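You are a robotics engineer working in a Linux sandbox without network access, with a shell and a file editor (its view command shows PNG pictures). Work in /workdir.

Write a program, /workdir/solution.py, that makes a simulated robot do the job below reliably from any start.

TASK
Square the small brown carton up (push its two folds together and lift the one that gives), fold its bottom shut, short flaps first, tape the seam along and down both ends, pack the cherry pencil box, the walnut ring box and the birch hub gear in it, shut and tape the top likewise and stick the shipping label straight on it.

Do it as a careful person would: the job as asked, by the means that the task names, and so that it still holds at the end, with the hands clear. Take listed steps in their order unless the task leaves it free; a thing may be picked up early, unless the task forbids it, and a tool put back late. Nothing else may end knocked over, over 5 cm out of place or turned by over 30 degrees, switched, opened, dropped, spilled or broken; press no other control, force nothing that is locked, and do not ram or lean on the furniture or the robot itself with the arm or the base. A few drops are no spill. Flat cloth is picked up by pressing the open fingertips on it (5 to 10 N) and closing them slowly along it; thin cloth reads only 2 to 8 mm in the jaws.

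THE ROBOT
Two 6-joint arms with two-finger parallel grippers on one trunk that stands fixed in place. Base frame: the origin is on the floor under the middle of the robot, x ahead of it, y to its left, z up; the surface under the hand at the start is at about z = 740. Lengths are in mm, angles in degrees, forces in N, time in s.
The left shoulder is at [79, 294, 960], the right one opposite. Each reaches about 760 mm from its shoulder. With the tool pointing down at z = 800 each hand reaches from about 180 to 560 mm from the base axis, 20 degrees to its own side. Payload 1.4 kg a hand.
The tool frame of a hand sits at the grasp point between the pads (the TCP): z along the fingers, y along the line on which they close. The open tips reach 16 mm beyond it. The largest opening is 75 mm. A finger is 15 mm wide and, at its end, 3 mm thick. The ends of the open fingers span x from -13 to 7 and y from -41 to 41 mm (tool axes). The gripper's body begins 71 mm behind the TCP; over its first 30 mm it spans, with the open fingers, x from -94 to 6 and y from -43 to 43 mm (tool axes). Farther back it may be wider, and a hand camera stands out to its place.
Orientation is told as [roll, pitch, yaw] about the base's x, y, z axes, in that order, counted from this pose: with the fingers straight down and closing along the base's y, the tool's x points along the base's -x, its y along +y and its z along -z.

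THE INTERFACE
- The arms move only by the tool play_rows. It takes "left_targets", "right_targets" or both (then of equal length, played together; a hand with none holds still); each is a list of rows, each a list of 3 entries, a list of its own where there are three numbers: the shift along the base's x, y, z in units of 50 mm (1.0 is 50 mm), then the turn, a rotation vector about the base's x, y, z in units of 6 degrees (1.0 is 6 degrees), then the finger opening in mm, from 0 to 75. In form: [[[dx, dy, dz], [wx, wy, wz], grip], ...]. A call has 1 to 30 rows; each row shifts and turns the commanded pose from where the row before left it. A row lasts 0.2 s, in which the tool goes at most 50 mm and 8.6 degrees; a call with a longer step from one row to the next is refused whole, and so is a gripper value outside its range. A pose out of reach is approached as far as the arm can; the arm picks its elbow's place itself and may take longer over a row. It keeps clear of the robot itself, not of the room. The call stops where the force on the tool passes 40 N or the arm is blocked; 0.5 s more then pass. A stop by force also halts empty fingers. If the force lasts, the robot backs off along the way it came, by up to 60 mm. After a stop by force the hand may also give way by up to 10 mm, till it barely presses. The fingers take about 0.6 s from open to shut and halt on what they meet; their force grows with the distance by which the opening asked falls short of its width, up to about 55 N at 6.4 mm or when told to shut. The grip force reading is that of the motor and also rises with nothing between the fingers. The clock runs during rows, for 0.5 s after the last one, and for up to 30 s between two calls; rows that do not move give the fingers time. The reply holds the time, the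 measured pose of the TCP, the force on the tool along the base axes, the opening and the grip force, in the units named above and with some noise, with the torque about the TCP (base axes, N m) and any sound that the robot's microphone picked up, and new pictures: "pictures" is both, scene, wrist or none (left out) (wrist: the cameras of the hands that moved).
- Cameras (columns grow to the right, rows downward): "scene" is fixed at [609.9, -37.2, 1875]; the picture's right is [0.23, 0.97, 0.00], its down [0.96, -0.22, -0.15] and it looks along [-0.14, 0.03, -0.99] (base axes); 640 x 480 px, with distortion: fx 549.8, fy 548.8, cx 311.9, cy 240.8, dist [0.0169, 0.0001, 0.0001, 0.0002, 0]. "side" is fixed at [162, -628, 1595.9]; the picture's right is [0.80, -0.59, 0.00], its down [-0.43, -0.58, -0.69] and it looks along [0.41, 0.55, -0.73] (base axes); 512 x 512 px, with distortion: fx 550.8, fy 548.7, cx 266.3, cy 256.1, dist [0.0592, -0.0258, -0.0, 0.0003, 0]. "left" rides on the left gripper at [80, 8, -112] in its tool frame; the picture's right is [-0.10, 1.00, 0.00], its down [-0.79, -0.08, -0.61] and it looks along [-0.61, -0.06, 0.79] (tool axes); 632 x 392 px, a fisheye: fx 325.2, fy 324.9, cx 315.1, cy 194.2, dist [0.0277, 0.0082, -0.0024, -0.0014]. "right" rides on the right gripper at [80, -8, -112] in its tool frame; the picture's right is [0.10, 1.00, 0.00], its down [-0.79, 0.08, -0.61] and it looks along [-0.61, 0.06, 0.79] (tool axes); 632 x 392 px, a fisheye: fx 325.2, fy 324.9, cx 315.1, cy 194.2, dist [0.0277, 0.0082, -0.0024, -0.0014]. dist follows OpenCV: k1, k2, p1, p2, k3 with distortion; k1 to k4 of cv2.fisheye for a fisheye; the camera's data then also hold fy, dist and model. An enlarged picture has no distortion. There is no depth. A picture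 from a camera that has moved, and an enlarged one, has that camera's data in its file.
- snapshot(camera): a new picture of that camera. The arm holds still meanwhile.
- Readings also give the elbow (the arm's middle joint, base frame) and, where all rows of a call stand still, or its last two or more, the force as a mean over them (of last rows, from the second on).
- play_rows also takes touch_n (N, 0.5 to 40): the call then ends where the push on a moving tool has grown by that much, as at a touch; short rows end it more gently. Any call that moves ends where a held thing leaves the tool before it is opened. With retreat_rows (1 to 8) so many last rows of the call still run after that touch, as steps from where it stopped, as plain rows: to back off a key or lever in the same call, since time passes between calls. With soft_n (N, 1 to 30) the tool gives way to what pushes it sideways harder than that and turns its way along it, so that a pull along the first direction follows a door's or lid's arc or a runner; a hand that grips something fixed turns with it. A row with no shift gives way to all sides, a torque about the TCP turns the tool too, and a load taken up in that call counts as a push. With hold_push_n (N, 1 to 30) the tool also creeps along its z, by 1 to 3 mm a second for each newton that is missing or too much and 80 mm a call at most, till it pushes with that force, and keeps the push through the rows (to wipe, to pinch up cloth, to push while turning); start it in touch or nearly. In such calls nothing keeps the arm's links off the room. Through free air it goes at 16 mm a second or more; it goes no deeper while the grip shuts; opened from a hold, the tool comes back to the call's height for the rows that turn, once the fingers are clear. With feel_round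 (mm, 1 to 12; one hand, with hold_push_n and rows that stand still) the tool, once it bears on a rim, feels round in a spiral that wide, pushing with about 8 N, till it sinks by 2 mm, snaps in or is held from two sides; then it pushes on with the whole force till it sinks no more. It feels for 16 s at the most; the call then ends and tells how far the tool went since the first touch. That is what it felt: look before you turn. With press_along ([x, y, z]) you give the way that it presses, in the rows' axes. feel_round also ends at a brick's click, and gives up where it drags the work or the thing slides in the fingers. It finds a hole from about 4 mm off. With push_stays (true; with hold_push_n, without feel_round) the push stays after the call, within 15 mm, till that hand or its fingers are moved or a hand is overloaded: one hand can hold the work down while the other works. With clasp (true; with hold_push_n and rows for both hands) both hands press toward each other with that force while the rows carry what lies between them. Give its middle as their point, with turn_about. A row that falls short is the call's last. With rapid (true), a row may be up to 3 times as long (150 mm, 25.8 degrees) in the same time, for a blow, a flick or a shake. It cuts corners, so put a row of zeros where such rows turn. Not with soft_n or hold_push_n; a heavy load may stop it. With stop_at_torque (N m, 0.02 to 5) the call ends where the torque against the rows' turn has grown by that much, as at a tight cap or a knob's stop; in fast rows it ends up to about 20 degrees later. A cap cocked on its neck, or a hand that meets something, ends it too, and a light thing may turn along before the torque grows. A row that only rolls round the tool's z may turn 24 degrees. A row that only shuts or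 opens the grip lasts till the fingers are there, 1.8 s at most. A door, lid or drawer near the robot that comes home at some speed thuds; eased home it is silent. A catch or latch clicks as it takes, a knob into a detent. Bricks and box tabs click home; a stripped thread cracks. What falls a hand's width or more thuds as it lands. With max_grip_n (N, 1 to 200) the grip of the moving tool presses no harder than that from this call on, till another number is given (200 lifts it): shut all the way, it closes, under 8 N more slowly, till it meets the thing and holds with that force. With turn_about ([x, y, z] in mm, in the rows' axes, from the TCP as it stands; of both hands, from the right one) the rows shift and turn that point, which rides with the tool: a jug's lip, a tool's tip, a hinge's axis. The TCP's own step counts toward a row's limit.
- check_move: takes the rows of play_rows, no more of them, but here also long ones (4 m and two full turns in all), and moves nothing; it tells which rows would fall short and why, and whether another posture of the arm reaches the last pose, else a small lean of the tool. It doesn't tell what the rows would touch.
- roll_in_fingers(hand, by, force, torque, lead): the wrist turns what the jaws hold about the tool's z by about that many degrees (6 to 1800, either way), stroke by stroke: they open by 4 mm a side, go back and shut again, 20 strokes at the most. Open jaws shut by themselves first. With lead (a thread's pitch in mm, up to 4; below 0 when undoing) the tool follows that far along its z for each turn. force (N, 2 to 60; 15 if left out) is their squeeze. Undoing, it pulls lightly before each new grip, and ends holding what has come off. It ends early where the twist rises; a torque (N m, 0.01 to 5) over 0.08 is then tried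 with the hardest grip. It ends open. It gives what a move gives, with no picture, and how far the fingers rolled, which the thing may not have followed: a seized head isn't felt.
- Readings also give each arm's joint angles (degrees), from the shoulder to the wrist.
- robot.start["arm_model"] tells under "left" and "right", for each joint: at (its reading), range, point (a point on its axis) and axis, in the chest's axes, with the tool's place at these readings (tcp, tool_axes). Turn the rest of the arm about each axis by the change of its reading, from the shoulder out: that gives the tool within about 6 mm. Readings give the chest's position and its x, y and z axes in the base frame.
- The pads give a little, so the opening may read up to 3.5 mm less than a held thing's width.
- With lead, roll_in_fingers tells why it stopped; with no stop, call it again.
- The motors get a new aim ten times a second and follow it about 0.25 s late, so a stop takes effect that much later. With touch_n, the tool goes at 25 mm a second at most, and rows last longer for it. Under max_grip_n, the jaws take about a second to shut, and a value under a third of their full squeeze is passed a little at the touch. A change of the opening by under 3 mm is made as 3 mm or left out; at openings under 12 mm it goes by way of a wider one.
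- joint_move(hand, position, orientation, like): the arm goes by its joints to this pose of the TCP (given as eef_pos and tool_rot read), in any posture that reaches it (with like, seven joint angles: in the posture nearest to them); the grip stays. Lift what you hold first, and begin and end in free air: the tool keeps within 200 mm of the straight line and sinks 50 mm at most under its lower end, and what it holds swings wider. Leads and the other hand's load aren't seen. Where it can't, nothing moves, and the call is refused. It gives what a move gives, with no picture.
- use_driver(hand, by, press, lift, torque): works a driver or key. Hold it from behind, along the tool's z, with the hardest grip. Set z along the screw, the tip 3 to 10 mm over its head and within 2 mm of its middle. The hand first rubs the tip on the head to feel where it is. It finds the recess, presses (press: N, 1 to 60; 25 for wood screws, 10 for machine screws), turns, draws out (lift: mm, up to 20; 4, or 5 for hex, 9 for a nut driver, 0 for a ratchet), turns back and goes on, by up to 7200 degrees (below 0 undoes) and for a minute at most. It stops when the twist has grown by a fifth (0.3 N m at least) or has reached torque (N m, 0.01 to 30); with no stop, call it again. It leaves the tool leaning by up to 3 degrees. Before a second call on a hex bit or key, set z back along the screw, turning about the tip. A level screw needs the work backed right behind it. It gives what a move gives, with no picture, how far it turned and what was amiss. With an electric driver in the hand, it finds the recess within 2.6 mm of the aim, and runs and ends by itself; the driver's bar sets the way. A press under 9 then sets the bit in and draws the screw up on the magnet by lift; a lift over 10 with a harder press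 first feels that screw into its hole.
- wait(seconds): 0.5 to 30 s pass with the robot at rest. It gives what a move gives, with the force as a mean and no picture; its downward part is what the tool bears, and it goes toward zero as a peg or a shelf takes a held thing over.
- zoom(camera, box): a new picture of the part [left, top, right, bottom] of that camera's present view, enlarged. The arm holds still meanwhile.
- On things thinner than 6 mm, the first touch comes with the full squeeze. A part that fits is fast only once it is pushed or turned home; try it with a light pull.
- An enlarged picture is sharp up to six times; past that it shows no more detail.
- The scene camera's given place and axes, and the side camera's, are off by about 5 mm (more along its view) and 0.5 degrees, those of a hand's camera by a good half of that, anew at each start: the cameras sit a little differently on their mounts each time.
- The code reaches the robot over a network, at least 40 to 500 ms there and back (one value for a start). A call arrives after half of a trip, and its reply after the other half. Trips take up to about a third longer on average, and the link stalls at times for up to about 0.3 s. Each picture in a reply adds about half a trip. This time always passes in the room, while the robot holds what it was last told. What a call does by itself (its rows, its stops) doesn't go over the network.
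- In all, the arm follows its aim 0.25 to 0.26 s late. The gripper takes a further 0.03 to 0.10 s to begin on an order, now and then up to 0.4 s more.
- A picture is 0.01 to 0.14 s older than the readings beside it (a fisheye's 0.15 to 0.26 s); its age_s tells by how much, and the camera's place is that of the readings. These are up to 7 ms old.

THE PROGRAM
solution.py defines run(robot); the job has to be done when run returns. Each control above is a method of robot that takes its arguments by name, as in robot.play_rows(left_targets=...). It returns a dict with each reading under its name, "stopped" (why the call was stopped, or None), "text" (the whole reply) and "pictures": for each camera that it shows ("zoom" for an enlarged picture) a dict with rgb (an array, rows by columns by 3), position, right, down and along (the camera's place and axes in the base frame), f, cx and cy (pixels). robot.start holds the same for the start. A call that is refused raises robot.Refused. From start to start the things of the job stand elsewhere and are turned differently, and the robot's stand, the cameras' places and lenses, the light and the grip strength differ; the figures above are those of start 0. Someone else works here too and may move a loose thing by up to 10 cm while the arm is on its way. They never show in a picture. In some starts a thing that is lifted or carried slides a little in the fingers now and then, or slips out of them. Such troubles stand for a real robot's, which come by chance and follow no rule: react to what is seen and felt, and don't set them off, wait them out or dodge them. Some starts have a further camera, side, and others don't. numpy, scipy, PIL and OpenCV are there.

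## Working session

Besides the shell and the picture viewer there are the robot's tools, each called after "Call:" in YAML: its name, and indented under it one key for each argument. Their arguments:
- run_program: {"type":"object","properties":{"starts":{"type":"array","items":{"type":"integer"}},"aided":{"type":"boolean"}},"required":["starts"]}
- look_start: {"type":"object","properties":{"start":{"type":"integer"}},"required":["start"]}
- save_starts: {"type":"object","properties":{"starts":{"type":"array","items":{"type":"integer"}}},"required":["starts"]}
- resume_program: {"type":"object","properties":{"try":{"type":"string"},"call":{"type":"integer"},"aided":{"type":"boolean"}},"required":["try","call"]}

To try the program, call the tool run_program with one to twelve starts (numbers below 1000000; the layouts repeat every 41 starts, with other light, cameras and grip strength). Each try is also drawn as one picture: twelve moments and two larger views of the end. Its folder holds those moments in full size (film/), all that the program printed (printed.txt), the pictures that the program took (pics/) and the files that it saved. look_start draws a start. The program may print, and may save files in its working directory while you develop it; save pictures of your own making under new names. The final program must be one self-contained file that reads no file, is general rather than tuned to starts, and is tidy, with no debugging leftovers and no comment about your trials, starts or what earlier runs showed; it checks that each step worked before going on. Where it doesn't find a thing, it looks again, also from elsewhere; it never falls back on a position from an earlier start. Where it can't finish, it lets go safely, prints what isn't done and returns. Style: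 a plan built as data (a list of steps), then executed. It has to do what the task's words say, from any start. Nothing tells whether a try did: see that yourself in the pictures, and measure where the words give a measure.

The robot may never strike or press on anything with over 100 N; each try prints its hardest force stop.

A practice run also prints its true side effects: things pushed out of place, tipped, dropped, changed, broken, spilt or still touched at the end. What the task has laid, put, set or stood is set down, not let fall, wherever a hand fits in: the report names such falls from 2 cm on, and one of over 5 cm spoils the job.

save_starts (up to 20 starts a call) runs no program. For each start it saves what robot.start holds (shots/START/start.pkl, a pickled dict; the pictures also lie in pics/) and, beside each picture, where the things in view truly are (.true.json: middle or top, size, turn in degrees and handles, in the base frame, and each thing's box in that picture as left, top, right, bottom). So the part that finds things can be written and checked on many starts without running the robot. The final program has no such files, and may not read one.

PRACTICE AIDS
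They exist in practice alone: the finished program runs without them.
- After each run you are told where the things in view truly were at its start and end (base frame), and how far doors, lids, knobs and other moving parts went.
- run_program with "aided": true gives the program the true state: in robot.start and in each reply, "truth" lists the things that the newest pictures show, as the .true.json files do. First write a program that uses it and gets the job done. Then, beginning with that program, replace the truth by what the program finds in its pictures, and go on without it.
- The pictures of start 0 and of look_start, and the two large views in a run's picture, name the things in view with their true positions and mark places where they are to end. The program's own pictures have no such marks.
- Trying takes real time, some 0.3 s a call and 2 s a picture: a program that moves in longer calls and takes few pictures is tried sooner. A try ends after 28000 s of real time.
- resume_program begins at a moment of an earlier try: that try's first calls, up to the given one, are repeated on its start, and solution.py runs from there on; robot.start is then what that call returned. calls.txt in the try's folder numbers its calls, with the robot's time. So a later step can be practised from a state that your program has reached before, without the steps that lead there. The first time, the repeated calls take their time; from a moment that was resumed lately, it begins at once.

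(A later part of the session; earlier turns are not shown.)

```bash
cd /workdir
for s in 54 95 93 104 105 106 107 108 109 110; do echo "--- $s"; grep -E "Could|>>|not clear|degrees off|GAVE|Trace" runs/111_start$s/log.txt | cut -c1-200; done
```

```text
--- 54
   [1] >> ['head pan, tilt: [-37.9, 64.6]']
   [2] >> ['head pan, tilt: [-37.9, 64.6]']
   [8] >> ['head pan, tilt: [-37.9, 64.6]']
   [11] >> ['head pan, tilt: [-37.9, 64.6]']
   [14] >> ['head pan, tilt: [-37.9, 64.6]']
   [15] >> ['head pan, tilt: [-37.9, 64.6]']
   [18] >> ['head pan, tilt: [-37.9, 64.6]']
   [21] >> ['head pan, tilt: [-37.9, 64.6]']
   [30] >> ['head pan, tilt: [-37.9, 64.6]']
   [33] >> ['head pan, tilt: [-37.9, 64.6]']
   [36] >> ['head pan, tilt: [-37.9, 64.6]']
   [37] >> ['head pan, tilt: [-37.9, 64.6]']
   [40] >> ['head pan, tilt: [-37.9, 64.6]']
   [43] >> ['head pan, tilt: [-37.9, 64.6]']
   [44] >> ['head pan, tilt: [-37.9, 64.6]']
   [48] >> ['head pan, tilt: [-37.9, 64.6]']
   [52] >> ['head pan, tilt: [-37.9, 64.6]']
   [56] >> ['head pan, tilt: [-37.9, 64.6]']
   [58] >> ['head pan, tilt: [-37.9, 64.6]']
   [62] >> ['head pan, tilt: [-37.9, 64.6]']
   [64] >> ['head pan, tilt: [-37.9, 64.6]']
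   [66] >> ['head pan, tilt: [-37.9, 64.6]']
   [67] >> ['head pan, tilt: [-37.9, 64.6]']
   [68] >> ['head pan, tilt: [-37.9, 64.6]']
   [69] >> ['head pan, tilt: [-37.9, 64.6]']
   [70] >> ['head pan, tilt: [-37.9, 64.6]']
   [71] >> ['head pan, tilt: [-37.9, 64.6]']
   [72] >> ['head pan, tilt: [-37.9, 64.6]']
   [73] >> ['head pan, tilt: [-37.9, 64.6]']
   [74] >> ['head pan, tilt: [-37.9, 64.6]']
   [78] >> ['head pan, tilt: [-37.9, 64.6]']
   [80] >> ['head pan, tilt: [-37.9, 64.6]']
   [84] >> ['head pan, tilt: [-37.9, 64.6]']
   [86] >> ['head pan, tilt: [-37.9, 64.6]']
   [88] >> ['head pan, tilt: [-37.9, 64.6]']
   [90] >> ['head pan, tilt: [-37.9, 64.6]']
   [91] >> ['head pan, tilt: [-37.9, 64.6]']
   [92] >> ['head pan, tilt: [-37.9, 64.6]']
   [93] >> ['head pan, tilt: [-37.9, 64.6]']
   [94] >> ['head pan, tilt: [-37.9, 64.6]']
   [95] >> ['head pan, tilt: [-37.9, 64.6]']
   [96] >> ['head pan, tilt: [-37.9, 64.6]']
   [97] >> ['head pan, tilt: [-37.9, 64.6]']
   [98] >> ['head pan, tilt: [-37.9, 64.6]']
   [99] >> ['head pan, tilt: [-37.9, 64.6]']
   [103] >> ['head pan, tilt: [-37.9, 64.6]']
   [105] >> ['head pan, tilt: [-37.9, 64.6]']
   [107] >> ['head pan, tilt: [-37.9, 64.6]']
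   [109] >> ['head pan, tilt: [-37.9, 64.6]']
   [113] >> ['head pan, tilt: [-37.9, 64.6]']
   [115] >> ['head pan, tilt: [-37.9, 64.6]']
   [117] >> ['head pan, tilt: [-37.9, 64.6]']
   [118] >> ['head pan, tilt: [-37.9, 64.6]']
   [119] >> ['head pan, tilt: [-37.9, 64.6]']
   [120] >> ['head pan, tilt: [-37.9, 64.6]']
   [121] >> ['head pan, tilt: [-37.9, 64.6]']
   [122] >> ['head pan, tilt: [-37.9, 64.6]']
   [123] >> ['head pan, tilt: [-37.9, 64.6]']
   [124] >> ['head pan, tilt: [-37.9, 64.6]']
   [125] >> ['head pan, tilt: [-37.9, 64.6]']
   [126] >> ['head pan, tilt: [-37.9, 64.6]']
   [127] >> ['head pan, tilt: [-37.9, 64.6]']
   [132] >> ['head pan, tilt: [-37.9, 64.6]']
   [133] >> ['head pan, tilt: [-37.9, 64.6]']
   [134] >> ['head pan, tilt: [-37.9, 64.6]']
   [135] >> ['head pan, tilt: [-37.9, 64.6]']
   [136] >> ['head pan, tilt: [-37.9, 64.6]']
   [137] >> ['head pan, tilt: [-37.9, 64.6]']
   [138] >> ['head pan, tilt: [-37.9, 64.6]']
   [139] >> ['head pan, tilt: [-37.9, 64.6]']
   [140] >> ['head pan, tilt: [-37.9, 64.6]']
   [141] >> ['head pan, tilt: [-37.9, 64.6]']
   [146] >> ['head pan, tilt: [-37.9, 64.6]']
   [147] >> ['head pan, tilt: [-37.9, 64.6]']
   [152] >> ['head pan, tilt: [-37.9, 64.6]']
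   [157] >> ['head pan, tilt: [-37.9, 64.6]']
   [158] >> ['head pan, tilt: [-37.9, 64.6]']
   [160] >> ['head pan, tilt: [-37.9, 64.6]']
   [162] >> ['head pan, tilt: [-37.9, 64.6]']
   [164] >> ['head pan, tilt: [-37.9, 64.6]']
   [165] >> ['head pan, tilt: [-37.9, 64.6]']
   [166] >> ['head pan, tilt: [-37.9, 64.6]']
   [171] >> ['head pan, tilt: [-37.9, 64.6]']
   [172] >> ['head pan, tilt: [-37.9, 64.6]']
   [176] >> ['head pan, tilt: [-37.9, 64.6]']
   [177] >> ['head pan, tilt: [-37.9, 64.6]']
   [178] >> ['head pan, tilt: [-37.9, 64.6]']
   [179] >> ['head pan, tilt: [-37.9, 64.6]']
   [180] >> ['head pan, tilt: [-37.9, 64.6]']
   [181] >> ['head pan, tilt: [-37.9, 64.6]']
   [182] >> ['head pan, tilt: [-37.9, 64.6]']
   [185] >> ['head pan, tilt: [-37.9, 64.6]']
   [188] >> ['head pan, tilt: [-37.9, 64.6]']
   [189] >> ['head pan, tilt: [-37.9, 64.6]']
   [190] >> ['head pan, tilt: [-37.9, 64.6]']
   [195] >> ['head pan, tilt: [-37.9, 64.6]']
   [196] >> ['head pan, tilt: [-37.9, 64.6]']
   [198] >> ['head pan, tilt: [-37.9, 64.6]']
   [199] >> ['head pan, tilt: [-37.9, 64.6]']
   [204] >> ['head pan, tilt: [-37.9, 64.6]']
   [205] >> ['head pan, tilt: [-37.9, 64.6]']
   [209] >> ['head pan, tilt: [-37.9, 64.6]']
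   [211] >> ['head pan, tilt: [-37.9, 64.6]']
   [212] >> ['head pan, tilt: [-37.9, 64.6]']
   [213] >> ['head pan, tilt: [-37.9, 64.6]']
   [215] >> ['head pan, tilt: [-37.9, 64.6]']
   [216] >> ['head pan, tilt: [-37.9, 64.6]']
   [218] >> ['head pan, tilt: [-37.9, 64.6]']
   [219] >> ['head pan, tilt: [-37.9, 64.6]']
   [220] >> ['head pan, tilt: [-37.9, 64.6]']
   [221] >> ['head pan, tilt: [-37.9, 64.6]']
   [225] >> ['head pan, tilt: [-37.9, 64.6]']
   [229] >> ['head pan, tilt: [-37.9, 64.6]']
   [231] >> ['head pan, tilt: [-37.9, 64.6]']
   [232] >> ['head pan, tilt: [-37.9, 64.6]']
   [233] >> ['head pan, tilt: [-37.9, 64.6]']
   [235] >> ['head pan, tilt: [-37.9, 64.6]']
   [236] >> ['head pan, tilt: [-37.9, 64.6]']
   [238] >> ['head pan, tilt: [-37.9, 64.6]']
   [239] >> ['head pan, tilt: [-37.9, 64.6]']
   [240] >> ['head pan, tilt: [-37.9, 64.6]']
   [241] >> ['head pan, tilt: [-37.9, 64.6]']
   [242] >> ['head pan, tilt: [-37.9, 64.6]']
   [246] >> ['head pan, tilt: [-37.9, 64.6]']
   [248] >> ['head pan, tilt: [-37.9, 64.6]']
   [250] >> ['head pan, tilt: [-37.9, 64.6]']
   [252] >> ['head pan, tilt: [-37.9, 64.6]']
   [256] >> ['head pan, tilt: [-37.9, 64.6]']
   [258] >> ['head pan, tilt: [-37.9, 64.6]']
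   [260] >> ['head pan, tilt: [-37.9, 64.6]']
   [262] >> ['head pan, tilt: [-37.9, 64.6]']
   [263] >> ['head pan, tilt: [-37.9, 64.6]']
   [264] >> ['head pan, tilt: [-37.9, 64.6]']
   [265] >> ['head pan, tilt: [-37.9, 64.6]']
   [266] >> ['head pan, tilt: [-37.9, 64.6]']
   [267] >> ['head pan, tilt: [-37.9, 64.6]']
   [268] >> ['head pan, tilt: [-37.9, 64.6]']
   [269] >> ['head pan, tilt: [-37.9, 64.6]']
   [270] >> ['head pan, tilt: [-37.9, 64.6]']
   [271] >> ['head pan, tilt: [-37.9, 64.6]']
   [272] >> ['head pan, tilt: [-37.9, 64.6]']
   [273] >> ['head pan, tilt: [-37.9, 64.6]']
   [278] >> ['head pan, tilt: [-37.9, 64.6]']
   [279] >> ['head pan, tilt: [-37.9, 64.6]']
   [280] >> ['head pan, tilt: [-37.9, 64.6]']
   [282] >> ['head pan, tilt: [-37.9, 64.6]']
   [283] >> ['head pan, tilt: [-37.9, 64.6]']
   [284] >> ['head pan, tilt: [-37.9, 64.6]']
   [288] >> ['head pan, tilt: [-37.9, 64.6]']
   [290] >> ['head pan, tilt: [-37.9, 64.6]']
   [291] >> ['head pan, tilt: [-37.9, 64.6]']
   [292] >> ['head pan, tilt: [-37.9, 64.6]']
   [293] >> ['head pan, tilt: [-37.9, 64.6]']
   [294] >> ['head pan, tilt: [-37.9, 64.6]']
   [295] >> ['head pan, tilt: [-37.9, 64.6]']
   [297] >> ['head pan, tilt: [-37.9, 64.6]']
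   [301] >> ['head pan, tilt: [-37.9, 64.6]']
   [302] >> ['head pan, tilt: [-37.9, 64.6]']
   [303] >> ['head pan, tilt: [-37.9, 64.6]']
   [307] >> ['head pan, tilt: [-37.9, 64.6]']
   [309] >> ['head pan, tilt: [-37.9, 64.6]']
   [311] >> ['head pan, tilt: [-37.9, 64.6]']
   [313] >> ['head pan, tilt: [-37.9, 64.6]']
   [314] >> ['head pan, tilt: [-37.9, 64.6]']
   [315] >> ['head pan, tilt: [-37.9, 64.6]']
   [316] >> ['head pan, tilt: [-37.9, 64.6]']
   [317] >> ['head pan, tilt: [-37.9, 64.6]']
   [321] >> ['head pan, tilt: [-37.9, 64.6]']
   [322] >> ['head pan, tilt: [-37.9, 64.6]']
   [323] >> ['head pan, tilt: [-37.9, 64.6]']
   [325] >> ['head pan, tilt: [-37.9, 64.6]']
   [327] >> ['head pan, tilt: [-37.9, 64.6]']
   [328] >> ['head pan, tilt: [-37.9, 64.6]']
   [332] >> ['head pan, tilt: [-37.9, 64.6]']
   [333] >> ['head pan, tilt: [-37.9, 64.6]']
   [337] >> ['head pan, tilt: [-37.9, 64.6]']
   [339] >> ['head pan, tilt: [-37.9, 64.6]']
   [341] >> ['head pan, tilt: [-37.9, 64.6]']
   [343] >> ['head pan, tilt: [-37.9, 64.6]']
   [347] >> ['head pan, tilt: [-37.9, 64.6]']
   [349] >> ['head pan, tilt: [-37.9, 64.6]']
   [352] >> ['head pan, tilt: [-37.9, 64.6]']
   [353] >> ['head pan, tilt: [-37.9, 64.6]']
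   [354] >> ['head pan, tilt: [-37.9, 64.6]']
   [357] >> ['head pan, tilt: [-37.9, 64.6]']
   [359] >> ['head pan, tilt: [-37.9, 64.6]']
   [361] >> ['head pan, tilt: [-37.9, 64.6]']
   [363] >> ['head pan, tilt: [-37.9, 64.6]']
   [364] >> ['head pan, tilt: [-37.9, 64.6]']
   [366] >> ['head pan, tilt: [-37.9, 64.6]', 'heard: rip']
   [368] >> ['head pan, tilt: [-37.9, 64.6]', 'heard: rip']
   [370] >> ['head pan, tilt: [-37.9, 64.6]']
   [371] >> ['head pan, tilt: [-37.9, 64.6]']
   [373] >> ['head pan, tilt: [-37.9, 64.6]']
   [375] >> ['head pan, tilt: [-37.9, 64.6]']
   [377] >> ['head pan, tilt: [-37.9, 64.6]']
   [379] >> ['head pan, tilt: [-37.9, 64.6]', 'heard: rip']
   [381] >> ['head pan, tilt: [-37.9, 64.6]', 'heard: rip']
   [383] >> ['head pan, tilt: [-37.9, 64.6]']
   [384] >> ['head pan, tilt: [-37.9, 64.6]']
   [385] >> ['head pan, tilt: [-37.9, 64.6]']
   [386] >> ['head pan, tilt: [-37.9, 64.6]']
   [388] >> ['head pan, tilt: [-37.9, 64.6]', 'heard: rip, rip, rip']
   [390] >> ['head pan, tilt: [-37.9, 64.6]']
   [391] >> ['head pan, tilt: [-37.9, 64.6]']
   [393] >> ['head pan, tilt: [-37.9, 64.6]', 'heard: rip']
   [395] >> ['head pan, tilt: [-37.9, 64.6]', 'heard: rip']
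   [397] >> ['head pan, tilt: [-37.9, 64.6]', 'heard: snap']
   [399] >> ['head pan, tilt: [-37.9, 64.6]']
   [401] >> ['head pan, tilt: [-37.9, 64.6]']
   [403] >> ['head pan, tilt: [-37.9, 64.6]']
   [404] >> ['head pan, tilt: [-37.9, 64.6]']
   [405] >> ['head pan, tilt: [-37.9, 64.6]']
   [406] >> ['head pan, tilt: [-37.9, 64.6]']
   [407] >> ['head pan, tilt: [-37.9, 64.6]']
   [408] >> ['head pan, tilt: [-37.9, 64.6]']
   [409] >> ['head pan, tilt: [-37.9, 64.6]']
   [410] >> ['head pan, tilt: [-37.9, 64.6]']
   [411] >> ['head pan, tilt: [-37.9, 64.6]']
   [412] >> ['head pan, tilt: [-37.9, 64.6]']
   [413] >> ['head pan, tilt: [-37.9, 64.6]']
   [417] >> ['head pan, tilt: [-37.9, 64.6]']
   [418] >> ['head pan, tilt: [-37.9, 64.6]']
   [423] >> ['head pan, tilt: [-37.9, 64.6]']
   [425] >> ['head pan, tilt: [-37.9, 64.6]']
   [427] >> ['head pan, tilt: [-37.9, 64.6]']
   [429] >> ['head pan, tilt: [-37.9, 64.6]']
   [430] >> ['head pan, tilt: [-37.9, 64.6]']
   [432] >> ['head pan, tilt: [-37.9, 64.6]']
   [434] >> ['head pan, tilt: [-37.9, 64.6]']
   [436] >> ['head pan, tilt: [-37.9, 64.6]']
   [437] >> ['head pan, tilt: [-37.9, 64.6]']
   [438] >> ['head pan, tilt: [-37.9, 64.6]']
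   [439] >> ['head pan, tilt: [-37.9, 64.6]']
   [444] >> ['head pan, tilt: [-37.9, 64.6]']
   [446] >> ['head pan, tilt: [-37.9, 64.6]']
   [448] >> ['head pan, tilt: [-37.9, 64.6]']
   [450] >> ['head pan, tilt: [-37.9, 64.6]']
   [451] >> ['head pan, tilt: [-37.9, 64.6]']
   [452] >> ['head pan, tilt: [-37.9, 64.6]']
   [454] >> ['head pan, tilt: [-37.9, 64.6]']
   [456] >> ['head pan, tilt: [-37.9, 64.6]']
   [458] >> ['head pan, tilt: [-37.9, 64.6]']
   [460] >> ['head pan, tilt: [-37.9, 64.6]']
   [462] >> ['head pan, tilt: [-37.9, 64.6]']
   [463] >> ['head pan, tilt: [-37.9, 64.6]']
   [470] >> ['head pan, tilt: [-37.9, 64.6]']
   [471] >> ['head pan, tilt: [-37.9, 64.6]']
   [475] >> ['head pan, tilt: [-37.9, 64.6]']
   [477] >> ['head pan, tilt: [-37.9, 64.6]']
   [478] >> ['head pan, tilt: [-37.9, 64.6]']
   [479] >> ['head pan, tilt: [-37.9, 64.6]']
   [481] >> ['head pan, tilt: [-37.9, 64.6]']
   [482] >> ['head pan, tilt: [-37.9, 64.6]']
   [483] >> ['head pan, tilt: [-37.9, 64.6]']
   [487] >> ['head pan, tilt: [-37.9, 64.6]']
   [488] >> ['head pan, tilt: [-37.9, 64.6]']
   [492] >> ['head pan, tilt: [-37.9, 64.6]']
   [496] >> ['head pan, tilt: [-37.9, 64.6]']
   [498] >> ['head pan, tilt: [-37.9, 64.6]']
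   [500] >> ['head pan, tilt: [-37.9, 64.6]']
   [502] >> ['head pan, tilt: [-37.9, 64.6]']
   [503] >> ['head pan, tilt: [-37.9, 64.6]']
   [504] >> ['head pan, tilt: [-37.9, 64.6]']
   [505] >> ['head pan, tilt: [-37.9, 64.6]']
   [509] >> ['head pan, tilt: [-37.9, 64.6]']
   [511] >> ['head pan, tilt: [-37.9, 64.6]']
   [513] >> ['head pan, tilt: [-37.9, 64.6]']
   [515] >> ['head pan, tilt: [-37.9, 64.6]']
   [517] >> ['head pan, tilt: [-37.9, 64.6]']
   [518] >> ['head pan, tilt: [-37.9, 64.6]']
   [520] >> ['head pan, tilt: [-37.9, 64.6]']
   [521] >> ['head pan, tilt: [-37.9, 64.6]']
   [522] >> ['head pan, tilt: [-37.9, 64.6]']
   [523] >> ['head pan, tilt: [-37.9, 64.6]']
   [524] >> ['head pan, tilt: [-37.9, 64.6]']
   [528] >> ['head pan, tilt: [-37.9, 64.6]']
   [530] >> ['head pan, tilt: [-37.9, 64.6]']
   [532] >> ['head pan, tilt: [-37.9, 64.6]']
   [536] >> ['head pan, tilt: [-37.9, 64.6]']
   [538] >> ['head pan, tilt: [-37.9, 64.6]']
   [539] >> ['head pan, tilt: [-37.9, 64.6]']
   [540] >> ['head pan, tilt: [-37.9, 64.6]']
   [541] >> ['head pan, tilt: [-37.9, 64.6]']
   [542] >> ['head pan, tilt: [-37.9, 64.6]']
   [543] >> ['head pan, tilt: [-37.9, 64.6]']
   [544] >> ['head pan, tilt: [-37.9, 64.6]']
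   [545] >> ['head pan, tilt: [-37.9, 64.6]']
   [546] >> ['head pan, tilt: [-37.9, 64.6]']
   [547] >> ['head pan, tilt: [-37.9, 64.6]']
   [551] >> ['head pan, tilt: [-37.9, 64.6]']
   [553] >> ['head pan, tilt: [-37.9, 64.6]']
   [555] >> ['head pan, tilt: [-37.9, 64.6]']
   [559] >> ['head pan, tilt: [-37.9, 64.6]']
   [561] >> ['head pan, tilt: [-37.9, 64.6]']
   [563] >> ['head pan, tilt: [-37.9, 64.6]']
   [564] >> ['head pan, tilt: [-37.9, 64.6]']
   [565] >> ['head pan, tilt: [-37.9, 64.6]']
   [566] >> ['head pan, tilt: [-37.9, 64.6]']
   [567] >> ['head pan, tilt: [-37.9, 64.6]']
   [568] >> ['head pan, tilt: [-37.9, 64.6]']
   [569] >> ['head pan, tilt: [-37.9, 64.6]']
   [570] >> ['head pan, tilt: [-37.9, 64.6]']
   [571] >> ['head pan, tilt: [-37.9, 64.6]']
   [575] >> ['head pan, tilt: [-37.9, 64.6]']
   [577] >> ['head pan, tilt: [-37.9, 64.6]']
   [579] >> ['head pan, tilt: [-37.9, 64.6]']
   [581] >> ['head pan, tilt: [-37.9, 64.6]']
   [585] >> ['head pan, tilt: [-37.9, 64.6]']
   [587] >> ['head pan, tilt: [-37.9, 64.6]']
   [589] >> ['head pan, tilt: [-37.9, 64.6]']
   [591] >> ['head pan, tilt: [-37.9, 64.6]']
   [592] >> ['head pan, tilt: [-37.9, 64.6]']
   [593] >> ['head pan, tilt: [-37.9, 64.6]']
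   [594] >> ['head pan, tilt: [-37.9, 64.6]']
   [598] >> ['head pan, tilt: [-37.9, 64.6]']
   [600] >> ['head pan, tilt: [-37.9, 64.6]']
   [602] >> ['head pan, tilt: [-37.9, 64.6]']
   [604] >> ['head pan, tilt: [-37.9, 64.6]']
   [606] >> ['head pan, tilt: [-37.9, 64.6]']
   [608] >> ['head pan, tilt: [-37.9, 64.6]']
   [609] >> ['head pan, tilt: [-37.9, 64.6]']
   [611] >> ['head pan, tilt: [-37.9, 64.6]']
   [612] >> ['head pan, tilt: [-37.9, 64.6]']
< truncated lines 327-341 >
..., 64.6]']
   [638] >> ['head pan, tilt: [-37.9, 64.6]']
   [639] >> ['head pan, tilt: [-37.9, 64.6]']
   [640] >> ['head pan, tilt: [-37.9, 64.6]']
   [644] >> ['head pan, tilt: [-37.9, 64.6]']
   [646] >> ['head pan, tilt: [-37.9, 64.6]']
   [650] >> ['head pan, tilt: [-37.9, 64.6]']
   [652] >> ['head pan, tilt: [-37.9, 64.6]']
   [653] >> ['head pan, tilt: [-37.9, 64.6]']
   [654] >> ['head pan, tilt: [-37.9, 64.6]']
   [658] >> ['head pan, tilt: [-37.9, 64.6]']
   [660] >> ['head pan, tilt: [-37.9, 64.6]']
   [662] >> ['head pan, tilt: [-37.9, 64.6]']
   [664] >> ['head pan, tilt: [-37.9, 64.6]']
   [665] >> ['head pan, tilt: [-37.9, 64.6]']
   [667] >> ['head pan, tilt: [-37.9, 64.6]']
   [668] >> ['head pan, tilt: [-37.9, 64.6]']
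   [669] >> ['head pan, tilt: [-37.9, 64.6]']
   [670] >> ['head pan, tilt: [-37.9, 64.6]']
   [671] >> ['head pan, tilt: [-37.9, 64.6]']
   [675] >> ['head pan, tilt: [-37.9, 64.6]']
   [677] >> ['head pan, tilt: [-37.9, 64.6]']
   [678] >> ['head pan, tilt: [-37.9, 64.6]']
   [679] >> ['head pan, tilt: [-37.9, 64.6]']
   [681] >> ['head pan, tilt: [-37.9, 64.6]']
   [682] >> ['head pan, tilt: [-37.9, 64.6]']
   [683] >> ['head pan, tilt: [-37.9, 64.6]']
   [687] >> ['head pan, tilt: [-37.9, 64.6]']
   [688] >> ['head pan, tilt: [-37.9, 64.6]']
   [693] >> ['head pan, tilt: [-37.9, 64.6]']
   [694] >> ['head pan, tilt: [-37.9, 64.6]']
   [695] >> ['head pan, tilt: [-37.9, 64.6]']
   [697] >> ['head pan, tilt: [-37.9, 64.6]']
   [698] >> ['head pan, tilt: [-37.9, 64.6]']
   [699] >> ['head pan, tilt: [-37.9, 64.6]']
   [703] >> ['head pan, tilt: [-37.9, 64.6]']
   [705] >> ['head pan, tilt: [-37.9, 64.6]']
   [706] >> ['head pan, tilt: [-37.9, 64.6]']
   [707] >> ['head pan, tilt: [-37.9, 64.6]']
   [708] >> ['head pan, tilt: [-37.9, 64.6]']
   [709] >> ['head pan, tilt: [-37.9, 64.6]']
   [710] >> ['head pan, tilt: [-37.9, 64.6]']
   [712] >> ['head pan, tilt: [-37.9, 64.6]']
   [716] >> ['head pan, tilt: [-37.9, 64.6]']
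   [717] >> ['head pan, tilt: [-37.9, 64.6]']
   [718] >> ['head pan, tilt: [-37.9, 64.6]']
   [722] >> ['head pan, tilt: [-37.9, 64.6]']
   [724] >> ['head pan, tilt: [-37.9, 64.6]']
   [726] >> ['head pan, tilt: [-37.9, 64.6]']
   [728] >> ['head pan, tilt: [-37.9, 64.6]']
   [729] >> ['head pan, tilt: [-37.9, 64.6]']
   [730] >> ['head pan, tilt: [-37.9, 64.6]']
   [731] >> ['head pan, tilt: [-37.9, 64.6]']
   [732] >> ['head pan, tilt: [-37.9, 64.6]']
   [736] >> ['head pan, tilt: [-37.9, 64.6]']
   [737] >> ['head pan, tilt: [-37.9, 64.6]']
   [738] >> ['head pan, tilt: [-37.9, 64.6]']
   [740] >> ['head pan, tilt: [-37.9, 64.6]']
   [742] >> ['head pan, tilt: [-37.9, 64.6]']
   [743] >> ['head pan, tilt: [-37.9, 64.6]']
   [747] >> ['head pan, tilt: [-37.9, 64.6]']
   [748] >> ['head pan, tilt: [-37.9, 64.6]']
   [752] >> ['head pan, tilt: [-37.9, 64.6]']
   [754] >> ['head pan, tilt: [-37.9, 64.6]']
   [756] >> ['head pan, tilt: [-37.9, 64.6]']
   [758] >> ['head pan, tilt: [-37.9, 64.6]']
   [762] >> ['head pan, tilt: [-37.9, 64.6]']
   [764] >> ['head pan, tilt: [-37.9, 64.6]']
   [766] >> ['head pan, tilt: [-37.9, 64.6]']
   [768] >> ['head pan, tilt: [-37.9, 64.6]']
   [769] >> ['head pan, tilt: [-37.9, 64.6]']
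   [772] >> ['head pan, tilt: [-37.9, 64.6]']
   [773] >> ['head pan, tilt: [-37.9, 64.6]']
   [774] >> ['head pan, tilt: [-37.9, 64.6]']
   [777] >> ['head pan, tilt: [-37.9, 64.6]']
   [779] >> ['head pan, tilt: [-37.9, 64.6]']
   [781] >> ['head pan, tilt: [-37.9, 64.6]']
   [783] >> ['head pan, tilt: [-37.9, 64.6]']
   [784] >> ['head pan, tilt: [-37.9, 64.6]']
   [786] >> ['head pan, tilt: [-37.9, 64.6]', 'heard: rip']
   [788] >> ['head pan, tilt: [-37.9, 64.6]', 'heard: rip']
   [790] >> ['head pan, tilt: [-37.9, 64.6]']
   [791] >> ['head pan, tilt: [-37.9, 64.6]']
   [793] >> ['head pan, tilt: [-37.9, 64.6]', 'heard: rip']
   [795] >> ['head pan, tilt: [-37.9, 64.6]', 'heard: rip']
   [797] >> ['head pan, tilt: [-37.9, 64.6]']
   [798] >> ['head pan, tilt: [-37.9, 64.6]']
   [799] >> ['head pan, tilt: [-37.9, 64.6]']
   [800] >> ['head pan, tilt: [-37.9, 64.6]']
   [802] >> ['head pan, tilt: [-37.9, 64.6]', 'heard: rip, rip, rip']
   [804] >> ['head pan, tilt: [-37.9, 64.6]']
   [805] >> ['head pan, tilt: [-37.9, 64.6]']
   [807] >> ['head pan, tilt: [-37.9, 64.6]', 'heard: rip']
   [809] >> ['head pan, tilt: [-37.9, 64.6]', 'heard: rip']
   [811] >> ['head pan, tilt: [-37.9, 64.6]', 'heard: snap']
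   [813] >> ['head pan, tilt: [-37.9, 64.6]']
   [815] >> ['head pan, tilt: [-37.9, 64.6]']
   [817] >> ['head pan, tilt: [-37.9, 64.6]']
   [818] >> ['head pan, tilt: [-37.9, 64.6]']
   [819] >> ['head pan, tilt: [-37.9, 64.6]']
   [820] >> ['head pan, tilt: [-37.9, 64.6]']
   [821] >> ['head pan, tilt: [-37.9, 64.6]']
   [822] >> ['head pan, tilt: [-37.9, 64.6]']
   [823] >> ['head pan, tilt: [-37.9, 64.6]']
   [824] >> ['head pan, tilt: [-37.9, 64.6]']
   [825] >> ['head pan, tilt: [-37.9, 64.6]']
   [826] >> ['head pan, tilt: [-37.9, 64.6]']
   [827] >> ['head pan, tilt: [-37.9, 64.6]']
   [828] >> ['head pan, tilt: [-37.9, 64.6]']
   [832] >> ['head pan, tilt: [-37.9, 64.6]']
   [836] >> ['head pan, tilt: [-37.9, 64.6]']
   [838] >> ['head pan, tilt: [-37.9, 64.6]']
   [840] >> ['head pan, tilt: [-37.9, 64.6]']
   [844] >> ['head pan, tilt: [-37.9, 64.6]']
   [846] >> ['head pan, tilt: [-37.9, 64.6]']
   [848] >> ['head pan, tilt: [-37.9, 64.6]']
   [850] >> ['head pan, tilt: [-37.9, 64.6]']
   [851] >> ['head pan, tilt: [-37.9, 64.6]']
   [852] >> ['head pan, tilt: [-37.9, 64.6]']
   [853] >> ['head pan, tilt: [-37.9, 64.6]']
   [854] >> ['head pan, tilt: [-37.9, 64.6]']
   [855] >> ['head pan, tilt: [-37.9, 64.6]']
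   [856] >> ['head pan, tilt: [-37.9, 64.6]']
   [857] >> ['head pan, tilt: [-37.9, 64.6]']
   [858] >> ['head pan, tilt: [-37.9, 64.6]']
   [859] >> ['head pan, tilt: [-37.9, 64.6]']
   [863] >> ['head pan, tilt: [-37.9, 64.6]']
   [864] >> ['head pan, tilt: [-37.9, 64.6]']
   [869] >> ['head pan, tilt: [-37.9, 64.6]']
   [871] >> ['head pan, tilt: [-37.9, 64.6]']
   [873] >> ['head pan, tilt: [-37.9, 64.6]']
   [875] >> ['head pan, tilt: [-37.9, 64.6]']
   [876] >> ['head pan, tilt: [-37.9, 64.6]']
   [878] >> ['head pan, tilt: [-37.9, 64.6]']
   [880] >> ['head pan, tilt: [-37.9, 64.6]']
   [882] >> ['head pan, tilt: [-37.9, 64.6]']
   [883] >> ['head pan, tilt: [-37.9, 64.6]']
   [884] >> ['head pan, tilt: [-37.9, 64.6]']
   [885] >> ['head pan, tilt: [-37.9, 64.6]']
   [888] >> ['head pan, tilt: [-37.9, 64.6]']
   [892] >> ['head pan, tilt: [-37.9, 64.6]']
   [894] >> ['head pan, tilt: [-37.9, 64.6]']
   [896] >> ['head pan, tilt: [-37.9, 64.6]']
   [898] >> ['head pan, tilt: [-37.9, 64.6]']
   [902] >> ['head pan, tilt: [-37.9, 64.6]']
   [904] >> ['head pan, tilt: [-37.9, 64.6]']
   [906] >> ['head pan, tilt: [-37.9, 64.6]']
   [907] >> ['head pan, tilt: [-37.9, 64.6]']
   [908] >> ['head pan, tilt: [-37.9, 64.6]']
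   [909] >> ['head pan, tilt: [-37.9, 64.6]']
   [911] >> ['head pan, tilt: [-37.9, 64.6]']
   [914] >> ['head pan, tilt: [-37.9, 64.6]']
   [918] >> ['head pan, tilt: [-37.9, 64.6]']
   [920] >> ['head pan, tilt: [-37.9, 64.6]']
   [922] >> ['head pan, tilt: [-37.9, 64.6]']
   [924] >> ['head pan, tilt: [-37.9, 64.6]']
   [925] >> ['head pan, tilt: [-37.9, 64.6]']
   [926] >> ['head pan, tilt: [-37.9, 64.6]']
   [927] >> ['head pan, tilt: [-37.9, 64.6]']
   [928] >> ['head pan, tilt: [-37.9, 64.6]']
   [930] >> ['head pan, tilt: [-37.9, 64.6]']
   [931] >> ['head pan, tilt: [-37.9, 64.6]']
   [933] >> ['head pan, tilt: [-37.9, 64.6]']
   [934] >> ['head pan, tilt: [-37.9, 64.6]']
   [935] >> ['head pan, tilt: [-37.9, 64.6]']
   [936] >> ['head pan, tilt: [-37.9, 64.6]']
   [939] >> ['head pan, tilt: [-37.9, 64.6]']
   [940] >> ['head pan, tilt: [-37.9, 64.6]']
   [941] >> ['head pan, tilt: [-37.9, 64.6]']
   [942] >> ['head pan, tilt: [-37.9, 64.6]']
   [944] >> ['head pan, tilt: [-37.9, 64.6]']
   [945] >> ['head pan, tilt: [-37.9, 64.6]']
   [946] >> ['head pan, tilt: [-37.9, 64.6]']
   [947] >> ['head pan, tilt: [-37.9, 64.6]']
   [949] >> ['head pan, tilt: [-37.9, 64.6]']
   [950] >> ['head pan, tilt: [-37.9, 64.6]']
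   [951] >> ['head pan, tilt: [-37.9, 64.6]']
   [952] >> ['head pan, tilt: [-37.9, 64.6]']
   [954] >> ['head pan, tilt: [-37.9, 64.6]']
   [955] >> ['head pan, tilt: [-37.9, 64.6]']
   [956] >> ['head pan, tilt: [-37.9, 64.6]']
The label is 1.1 degrees off straight.
--- 95
   [158] >> ['stopped in row 8 (right hand): the arm was blocked; the commanded pose is now the measured one']
Could not open the flat carton: the move was cut short: stopped in row 8 (right hand): the arm was blocked; the commanded pose is now the measured one.
   [384] >> ['heard: rip']
   [386] >> ['heard: rip']
   [391] >> ['heard: rip']
   [393] >> ['heard: rip']
   [400] >> ['heard: rip, rip, rip']
   [405] >> ['heard: rip']
   [407] >> ['heard: rip']
   [409] >> ['heard: snap']
   [818] >> ['heard: rip']
   [820] >> ['heard: rip']
   [825] >> ['heard: rip']
   [827] >> ['heard: rip']
   [834] >> ['heard: rip, rip, rip']
   [839] >> ['heard: rip']
   [841] >> ['heard: rip']
   [843] >> ['heard: snap, rip, snap, rip, snap']
   [878] >> ['stopped in row 2 (right hand): the force on the tool passed its limit at 40 N (the readings are from after the stop); the commanded pose is now the measured one']
Could not put the tape gun back: the move was cut short: stopped in row 2 (right hand): the force on the tool passed its limit at 40 N (the readings are from after the stop); the commanded pose is now
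The label is 0.4 degrees off straight.
--- 93
   [334] >> ['heard: rip']
   [336] >> ['heard: rip']
   [341] >> ['heard: rip']
   [343] >> ['heard: rip']
   [350] >> ['heard: rip, rip, rip']
   [355] >> ['heard: rip']
   [357] >> ['heard: rip']
   [359] >> ['heard: snap']
   [646] >> ['heard: rip']
   [648] >> ['heard: rip']
   [653] >> ['heard: rip']
   [655] >> ['heard: rip']
   [662] >> ['heard: rip, rip, rip']
   [667] >> ['heard: rip']
   [669] >> ['heard: rip']
   [671] >> ['heard: snap, rip, snap, rip, snap']
The label is 0.3 degrees off straight.
--- 104
   [295] >> ['heard: rip']
   [297] >> ['heard: rip']
   [302] >> ['heard: rip']
   [304] >> ['heard: rip']
   [311] >> ['heard: rip, rip, rip']
   [316] >> ['heard: rip']
   [318] >> ['heard: rip']
   [320] >> ['heard: snap']
   [589] >> ['heard: rip']
   [591] >> ['heard: rip']
   [596] >> ['heard: rip']
   [598] >> ['heard: rip']
   [605] >> ['heard: rip, rip, rip']
   [610] >> ['heard: rip']
   [612] >> ['heard: rip']
   [614] >> ['heard: snap']
The label is 0.2 degrees off straight.
--- 105
   [82] >> ['stopped in row 1 (left hand): the held thing left the tool; the commanded pose is now the measured one']
Could not move the goods out of the way: the move was cut short: stopped in row 1 (left hand): the held thing left the tool; the commanded pose is now the measured one.
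   [348] >> ['heard: rip']
   [350] >> ['heard: rip']
   [355] >> ['heard: rip']
   [357] >> ['heard: rip, rip']
   [364] >> ['heard: rip, rip, rip']
Could not tape the bottom's seam along and down both ends: the roller does not bear on the carton.
   [424] >> ['stopped in row 7 (right hand): the held thing left the tool; the commanded pose is now the measured one']
Could not tape the bottom's seam along and down both ends: the move was cut short: stopped in row 7 (right hand): the held thing left the tool; the commanded pose is now the measured one.
   [491] >> ['heard: rip']
   [493] >> ['heard: rip']
   [496] >> ['heard: rip']
   [500] >> ['heard: rip']
   [507] >> ['heard: rip, rip, rip']
   [512] >> ['heard: rip']
   [514] >> ['heard: rip']
   [516] >> ['heard: snap']
   [799] >> ['heard: rip']
   [801] >> ['heard: rip']
   [806] >> ['heard: rip']
   [808] >> ['heard: rip']
   [815] >> ['heard: rip, rip, rip']
   [820] >> ['heard: rip']
   [822] >> ['heard: rip, snap, rip']
   [824] >> ['heard: snap']
The label is 0.2 degrees off straight.
--- 106
   [290] >> ['heard: rip']
   [292] >> ['heard: rip']
   [297] >> ['heard: rip']
   [299] >> ['heard: rip']
   [304] >> ['stopped in row 4 (left hand): the arm was blocked (hand on something outside); the commanded pose is now the measured one']
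   [307] >> ['heard: rip']
   [309] >> ['heard: rip, rip, rip']
   [314] >> ['heard: rip']
   [316] >> ['heard: rip']
   [318] >> ['heard: snap']
   [624] >> ['heard: rip']
   [626] >> ['heard: rip']
   [631] >> ['heard: rip']
   [633] >> ['heard: rip']
   [640] >> ['heard: rip, rip, rip']
   [645] >> ['heard: rip']
   [647] >> ['heard: rip']
   [649] >> ['heard: snap, rip, snap, rip, snap']
The label is 0.6 degrees off straight.
--- 107
   [286] >> ['heard: rip']
   [288] >> ['heard: rip']
   [293] >> ['heard: rip']
   [295] >> ['heard: rip']
   [302] >> ['heard: rip, rip, rip']
   [307] >> ['heard: rip']
   [309] >> ['heard: rip']
   [311] >> ['heard: snap']
   [592] >> ['heard: rip']
   [594] >> ['heard: rip']
   [599] >> ['heard: rip']
   [601] >> ['heard: rip']
   [608] >> ['heard: rip, rip, rip']
   [613] >> ['heard: rip']
   [615] >> ['heard: rip']
   [617] >> ['heard: snap, rip, snap']
The label is 0.7 degrees off straight.
--- 108
   [348] >> ['heard: rip']
   [350] >> ['heard: rip']
   [355] >> ['heard: rip']
   [357] >> ['heard: rip']
   [364] >> ['heard: rip, rip, rip']
   [369] >> ['heard: rip']
   [371] >> ['heard: rip']
   [373] >> ['heard: snap']
Could not pack the ring box: the ring box is out of reach.
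   [715] >> ['heard: rip']
   [717] >> ['heard: rip']
   [722] >> ['heard: rip']
   [724] >> ['heard: rip']
   [731] >> ['heard: rip, rip, rip']
   [736] >> ['heard: rip']
   [738] >> ['heard: rip']
   [740] >> ['heard: snap, rip, snap, rip, snap']
The label is 0.4 degrees off straight.
--- 109
   [303] >> ['heard: thud', 'stopped in row 14 (right hand): the held thing left the tool; the commanded pose is now the measured one']
Could not fold the bottom shut, short flaps first, and start the tape: the move was cut short: stopped in row 14 (right hand): the held thing left the tool; the commanded pose is now the measured one.
Could not fold the bottom shut, short flaps first, and start the tape: the tape gun is out of reach.
Could not fold the bottom shut, short flaps first, and start the tape: the tape gun is out of reach.
Could not fold the bottom shut, short flaps first, and start the tape: the tape gun is out of reach.
== GAVE UP
--- 110
   [346] >> ['heard: rip']
   [348] >> ['heard: rip']
   [353] >> ['heard: rip']
   [355] >> ['heard: rip']
   [360] >> ['heard: rip']
   [362] >> ['heard: rip, rip, rip']
   [367] >> ['heard: rip']
   [369] >> ['heard: rip']
   [371] >> ['heard: snap']
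   [661] >> ['heard: rip']
   [663] >> ['heard: rip']
   [668] >> ['heard: rip']
   [670] >> ['heard: rip']
   [677] >> ['heard: rip, rip, rip']
   [682] >> ['heard: rip']
   [684] >> ['heard: rip']
   [686] >> ['heard: snap, rip, snap, rip, snap']
The label is 0.7 degrees off straight.
```

```bash
cd /workdir && wc -l src/*.py && cat src/m_plan.py
```

```text
   186 src/a_geom.py
    50 src/a_solid.py
   302 src/b_rig.py
   331 src/c_view.py
    62 src/d_box.py
    58 src/d_things.py
   278 src/e_job.py
    85 src/e_survey.py
   163 src/f_form.py
   206 src/g_flaps.py
   199 src/h_tape.py
    91 src/i_turn.py
   159 src/j_pack.py
   175 src/k_label.py
   129 src/m_plan.py
  2474 total

# ----------------------------------------------------------------------------- the plan

def off_the_wall(job):
    """How far the carton's places must give way, so that the left arm stays clear of the walls."""
    def room(shift):
        q = job.left.joints(pivots(TURNING + shift, 145, (0, 35), 35)[LEFT])
        return min(15, *(wall.gap(arm_balls(LEFT, q)) for wall in job.walls()))

    return max(np.linspace((0, 0, 0), (-48, -80, 0), 9), key=room)


def choose_places(job):
    """Within what the arms can reach, where to open, form, turn and shut the carton, clear of the things that stay."""
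    def roomiest(balls, on_table, liked, xs, ys, dislike):
        places = np.array([(x, y, liked[2]) for x in xs for y in ys], float)
        room = np.minimum(job.room(np.array(balls), places), job.margin(laid(np.array(on_table), places)[..., :3]).min(-1) - 20)
        return places[np.argmax(np.minimum(room, 35) - norm((places - liked) * dislike))]

    shift = off_the_wall(job)
    job.forming, job.turning = FORMING + shift, TURNING + shift
    fingers = [(x, y, z, r) for x in (-205, 205) for y, z, r in ((0, 15, 15), (20, 55, 25), (70, 80, 20), (50, 110, 45))]
    job.opening_place = roomiest([*FLAT_CARTON.balls, *fingers], fingers[::4], shift + (435, -50, -85),
                                 shift[0] + np.arange(410, 436, 5), shift[1] + np.arange(-100, 61, 10), (0.3, 0.05, 0))
    corners = [(x, y, z, 3) for x in (-113, 113) for y in (-78, -40, 0, 40, 78) for z in (3, 70)]
    gun = [(147, y, 54, 14) for y in (-20, 20)] + [(206, 0, 160, 60)]
    job.spot = roomiest(corners + gun, [(0, 0, 0, 0)], (432, -55, WORK_YAW),
                        range(402, 443, 5), range(-75, -34, 5), (0.4, 0.4, 0))[:2]


class Step:
    """Actions that are tried again from the first if one of them fails, after those that make good the failure."""

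    def __init__(self, text, *actions, remedy=(), tries=3):
        self.text, self.actions, self.remedy, self.tries = text, actions, remedy, tries


def shutting(end):
    return [Step(f'fold the {end} shut, short flaps first, and start the tape', *FOLDING, take_gun, start_tape, tries=4),
            Step(f"tape the {end}'s seam along and down both ends", *TAPING, remedy=[start_afresh]),
            Step('lay the tape gun down', lay_gun_down),
            Step(f'see that the {end} stays shut', check_shut, remedy=[start_afresh, *TAPING, lay_gun_down], tries=2)]


PLAN = [Step('find the table', find_table),
        Step('find the things on it', survey),
        Step('choose the places of work', choose_places, Job.study_box),
        Step('move the goods out of the way', make_room),
        Step('open the flat carton', open_flat, tries=5),
        Step('stand it bottom up', stand_on_flaps),
        Step('square it up', square_up),
        *(Step(f'crease the {flap} short flap', partial(crease_short_flap, flap=flap)) for flap in (RIGHT, LEFT)),
        Step('turn the tape gun for the taping', turn_gun),
        *shutting('bottom'),
        Step('turn the carton over', bring_to_turning, turn_over),
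        *(Step(f'pack the {thing.name}', bring_to_packing, partial(pack, thing=thing)) for thing in PACKING),
        *shutting('top'),
        Step('put the tape gun back', return_gun),
        Step('turn the carton for the label', bring_to_labelling),
        Step('take the label off the feeder', take_label),
        Step('lay the label on the carton', lay_label),
        Step('press the label down', press_label),
        Step('draw the hands clear', lambda job: job.park(*HANDS))]

LET_GO = [dict(zip(NUMBERS[4:], angles)) for angles in            # how the flaps come to rest when the shutting is broken off
          ((24, 24, 0, 0), (55, 55, 0, 0), (88, 55, 0, 0), (88, 86, 0, 30), (88, 88, 25, 33), (88, 88, 48, 33), (88, 88, 48, 48))]


def back_off(job, hand):
    """Lets go and draws the hand clear; what it carries is put back."""
    arm = job.arms[hand]
    job.move(rows=3, **{hand: At(arm.now.p, push=STILL)})
    if job.held and job.held.hand == hand and holds_it(job, job.held):
        ways = [raised(arm.goal, up) for up in np.linspace(max(TABLE + 230 - arm.goal.p[2], 0), 0, 8)]
        job.move(10, **{hand: max(ways, key=lambda at: min(arm.leeway(at), 3))})
        put(job, job.held, job.taken[job.held.thing][-1])
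    if job.held and job.held.hand == hand:
        job.held = None
    arm.point, arm.load, arm.cargo = TIP, None, None
    if job.rig.gap(hand, arm.q, arm.grip, job.loose()) < 30:
        job.move(rows=3, **{hand: At(grip=min(75, arm.width + 25) * (arm.width > 1.2))})
        ways = [raised(backed(arm.goal, back), up) for back, up in ((60, 0), (45, 25), (25, 50), (0, 60))]
        spare = [min(arm.leeway(at), job.rig.gap(hand, arm.joints(at), arm.grip, []) - 20, 0) for at in ways]
        job.move(15, **{hand: ways[np.argmax(spare)]})


def let_go_of_all(job):
    """Frees and parks both hands, as far as that can be done; once more if a thing is still held."""
    for _ in range(2):
        for action, hand in itertools.product((back_off, Job.park), (RIGHT, LEFT)):
            try:
                action(job, hand)
            except Fault as fault:
                print(f'The {hand} hand is not clear: {fault}.')
        if not job.held:
            break


def look_again(job):
    if job.held:
        raise Fault(f'the {job.held.thing.name} cannot be set down')
    for thing in job.taken:
        if thing not in job.places and thing not in job.packed:
            discover(job, thing, look_round(job, {}), {})
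    if job.box and job.box.shear > 70 and job.box[RIGHT] > 10:
        job.study_box(looks=1, states=[{}, *LET_GO], shear=4, **dict.fromkeys(NUMBERS[4:], 8))
    elif job.box:
        job.find_box(free=HANDS, shear=5)


def carry_out(job, step):
    for job.attempt in range(step.tries):
        try:
            for action in [look_again, *step.remedy, *step.actions] if job.attempt else step.actions:
                action(job)
            return True
        except (Fault, ValueError) as fault:
            print(f'Could not {step.text}: {fault}.')
            let_go_of_all(job)
    return False


def run(robot):
    job = Job(Rig(robot))
    for done, step in enumerate(PLAN):
        if not carry_out(job, step):
            print('Not done: ' + '; '.join(step.text for step in PLAN[done:]) + '.')
            return
    print('The carton is packed, taped and labelled.')
```

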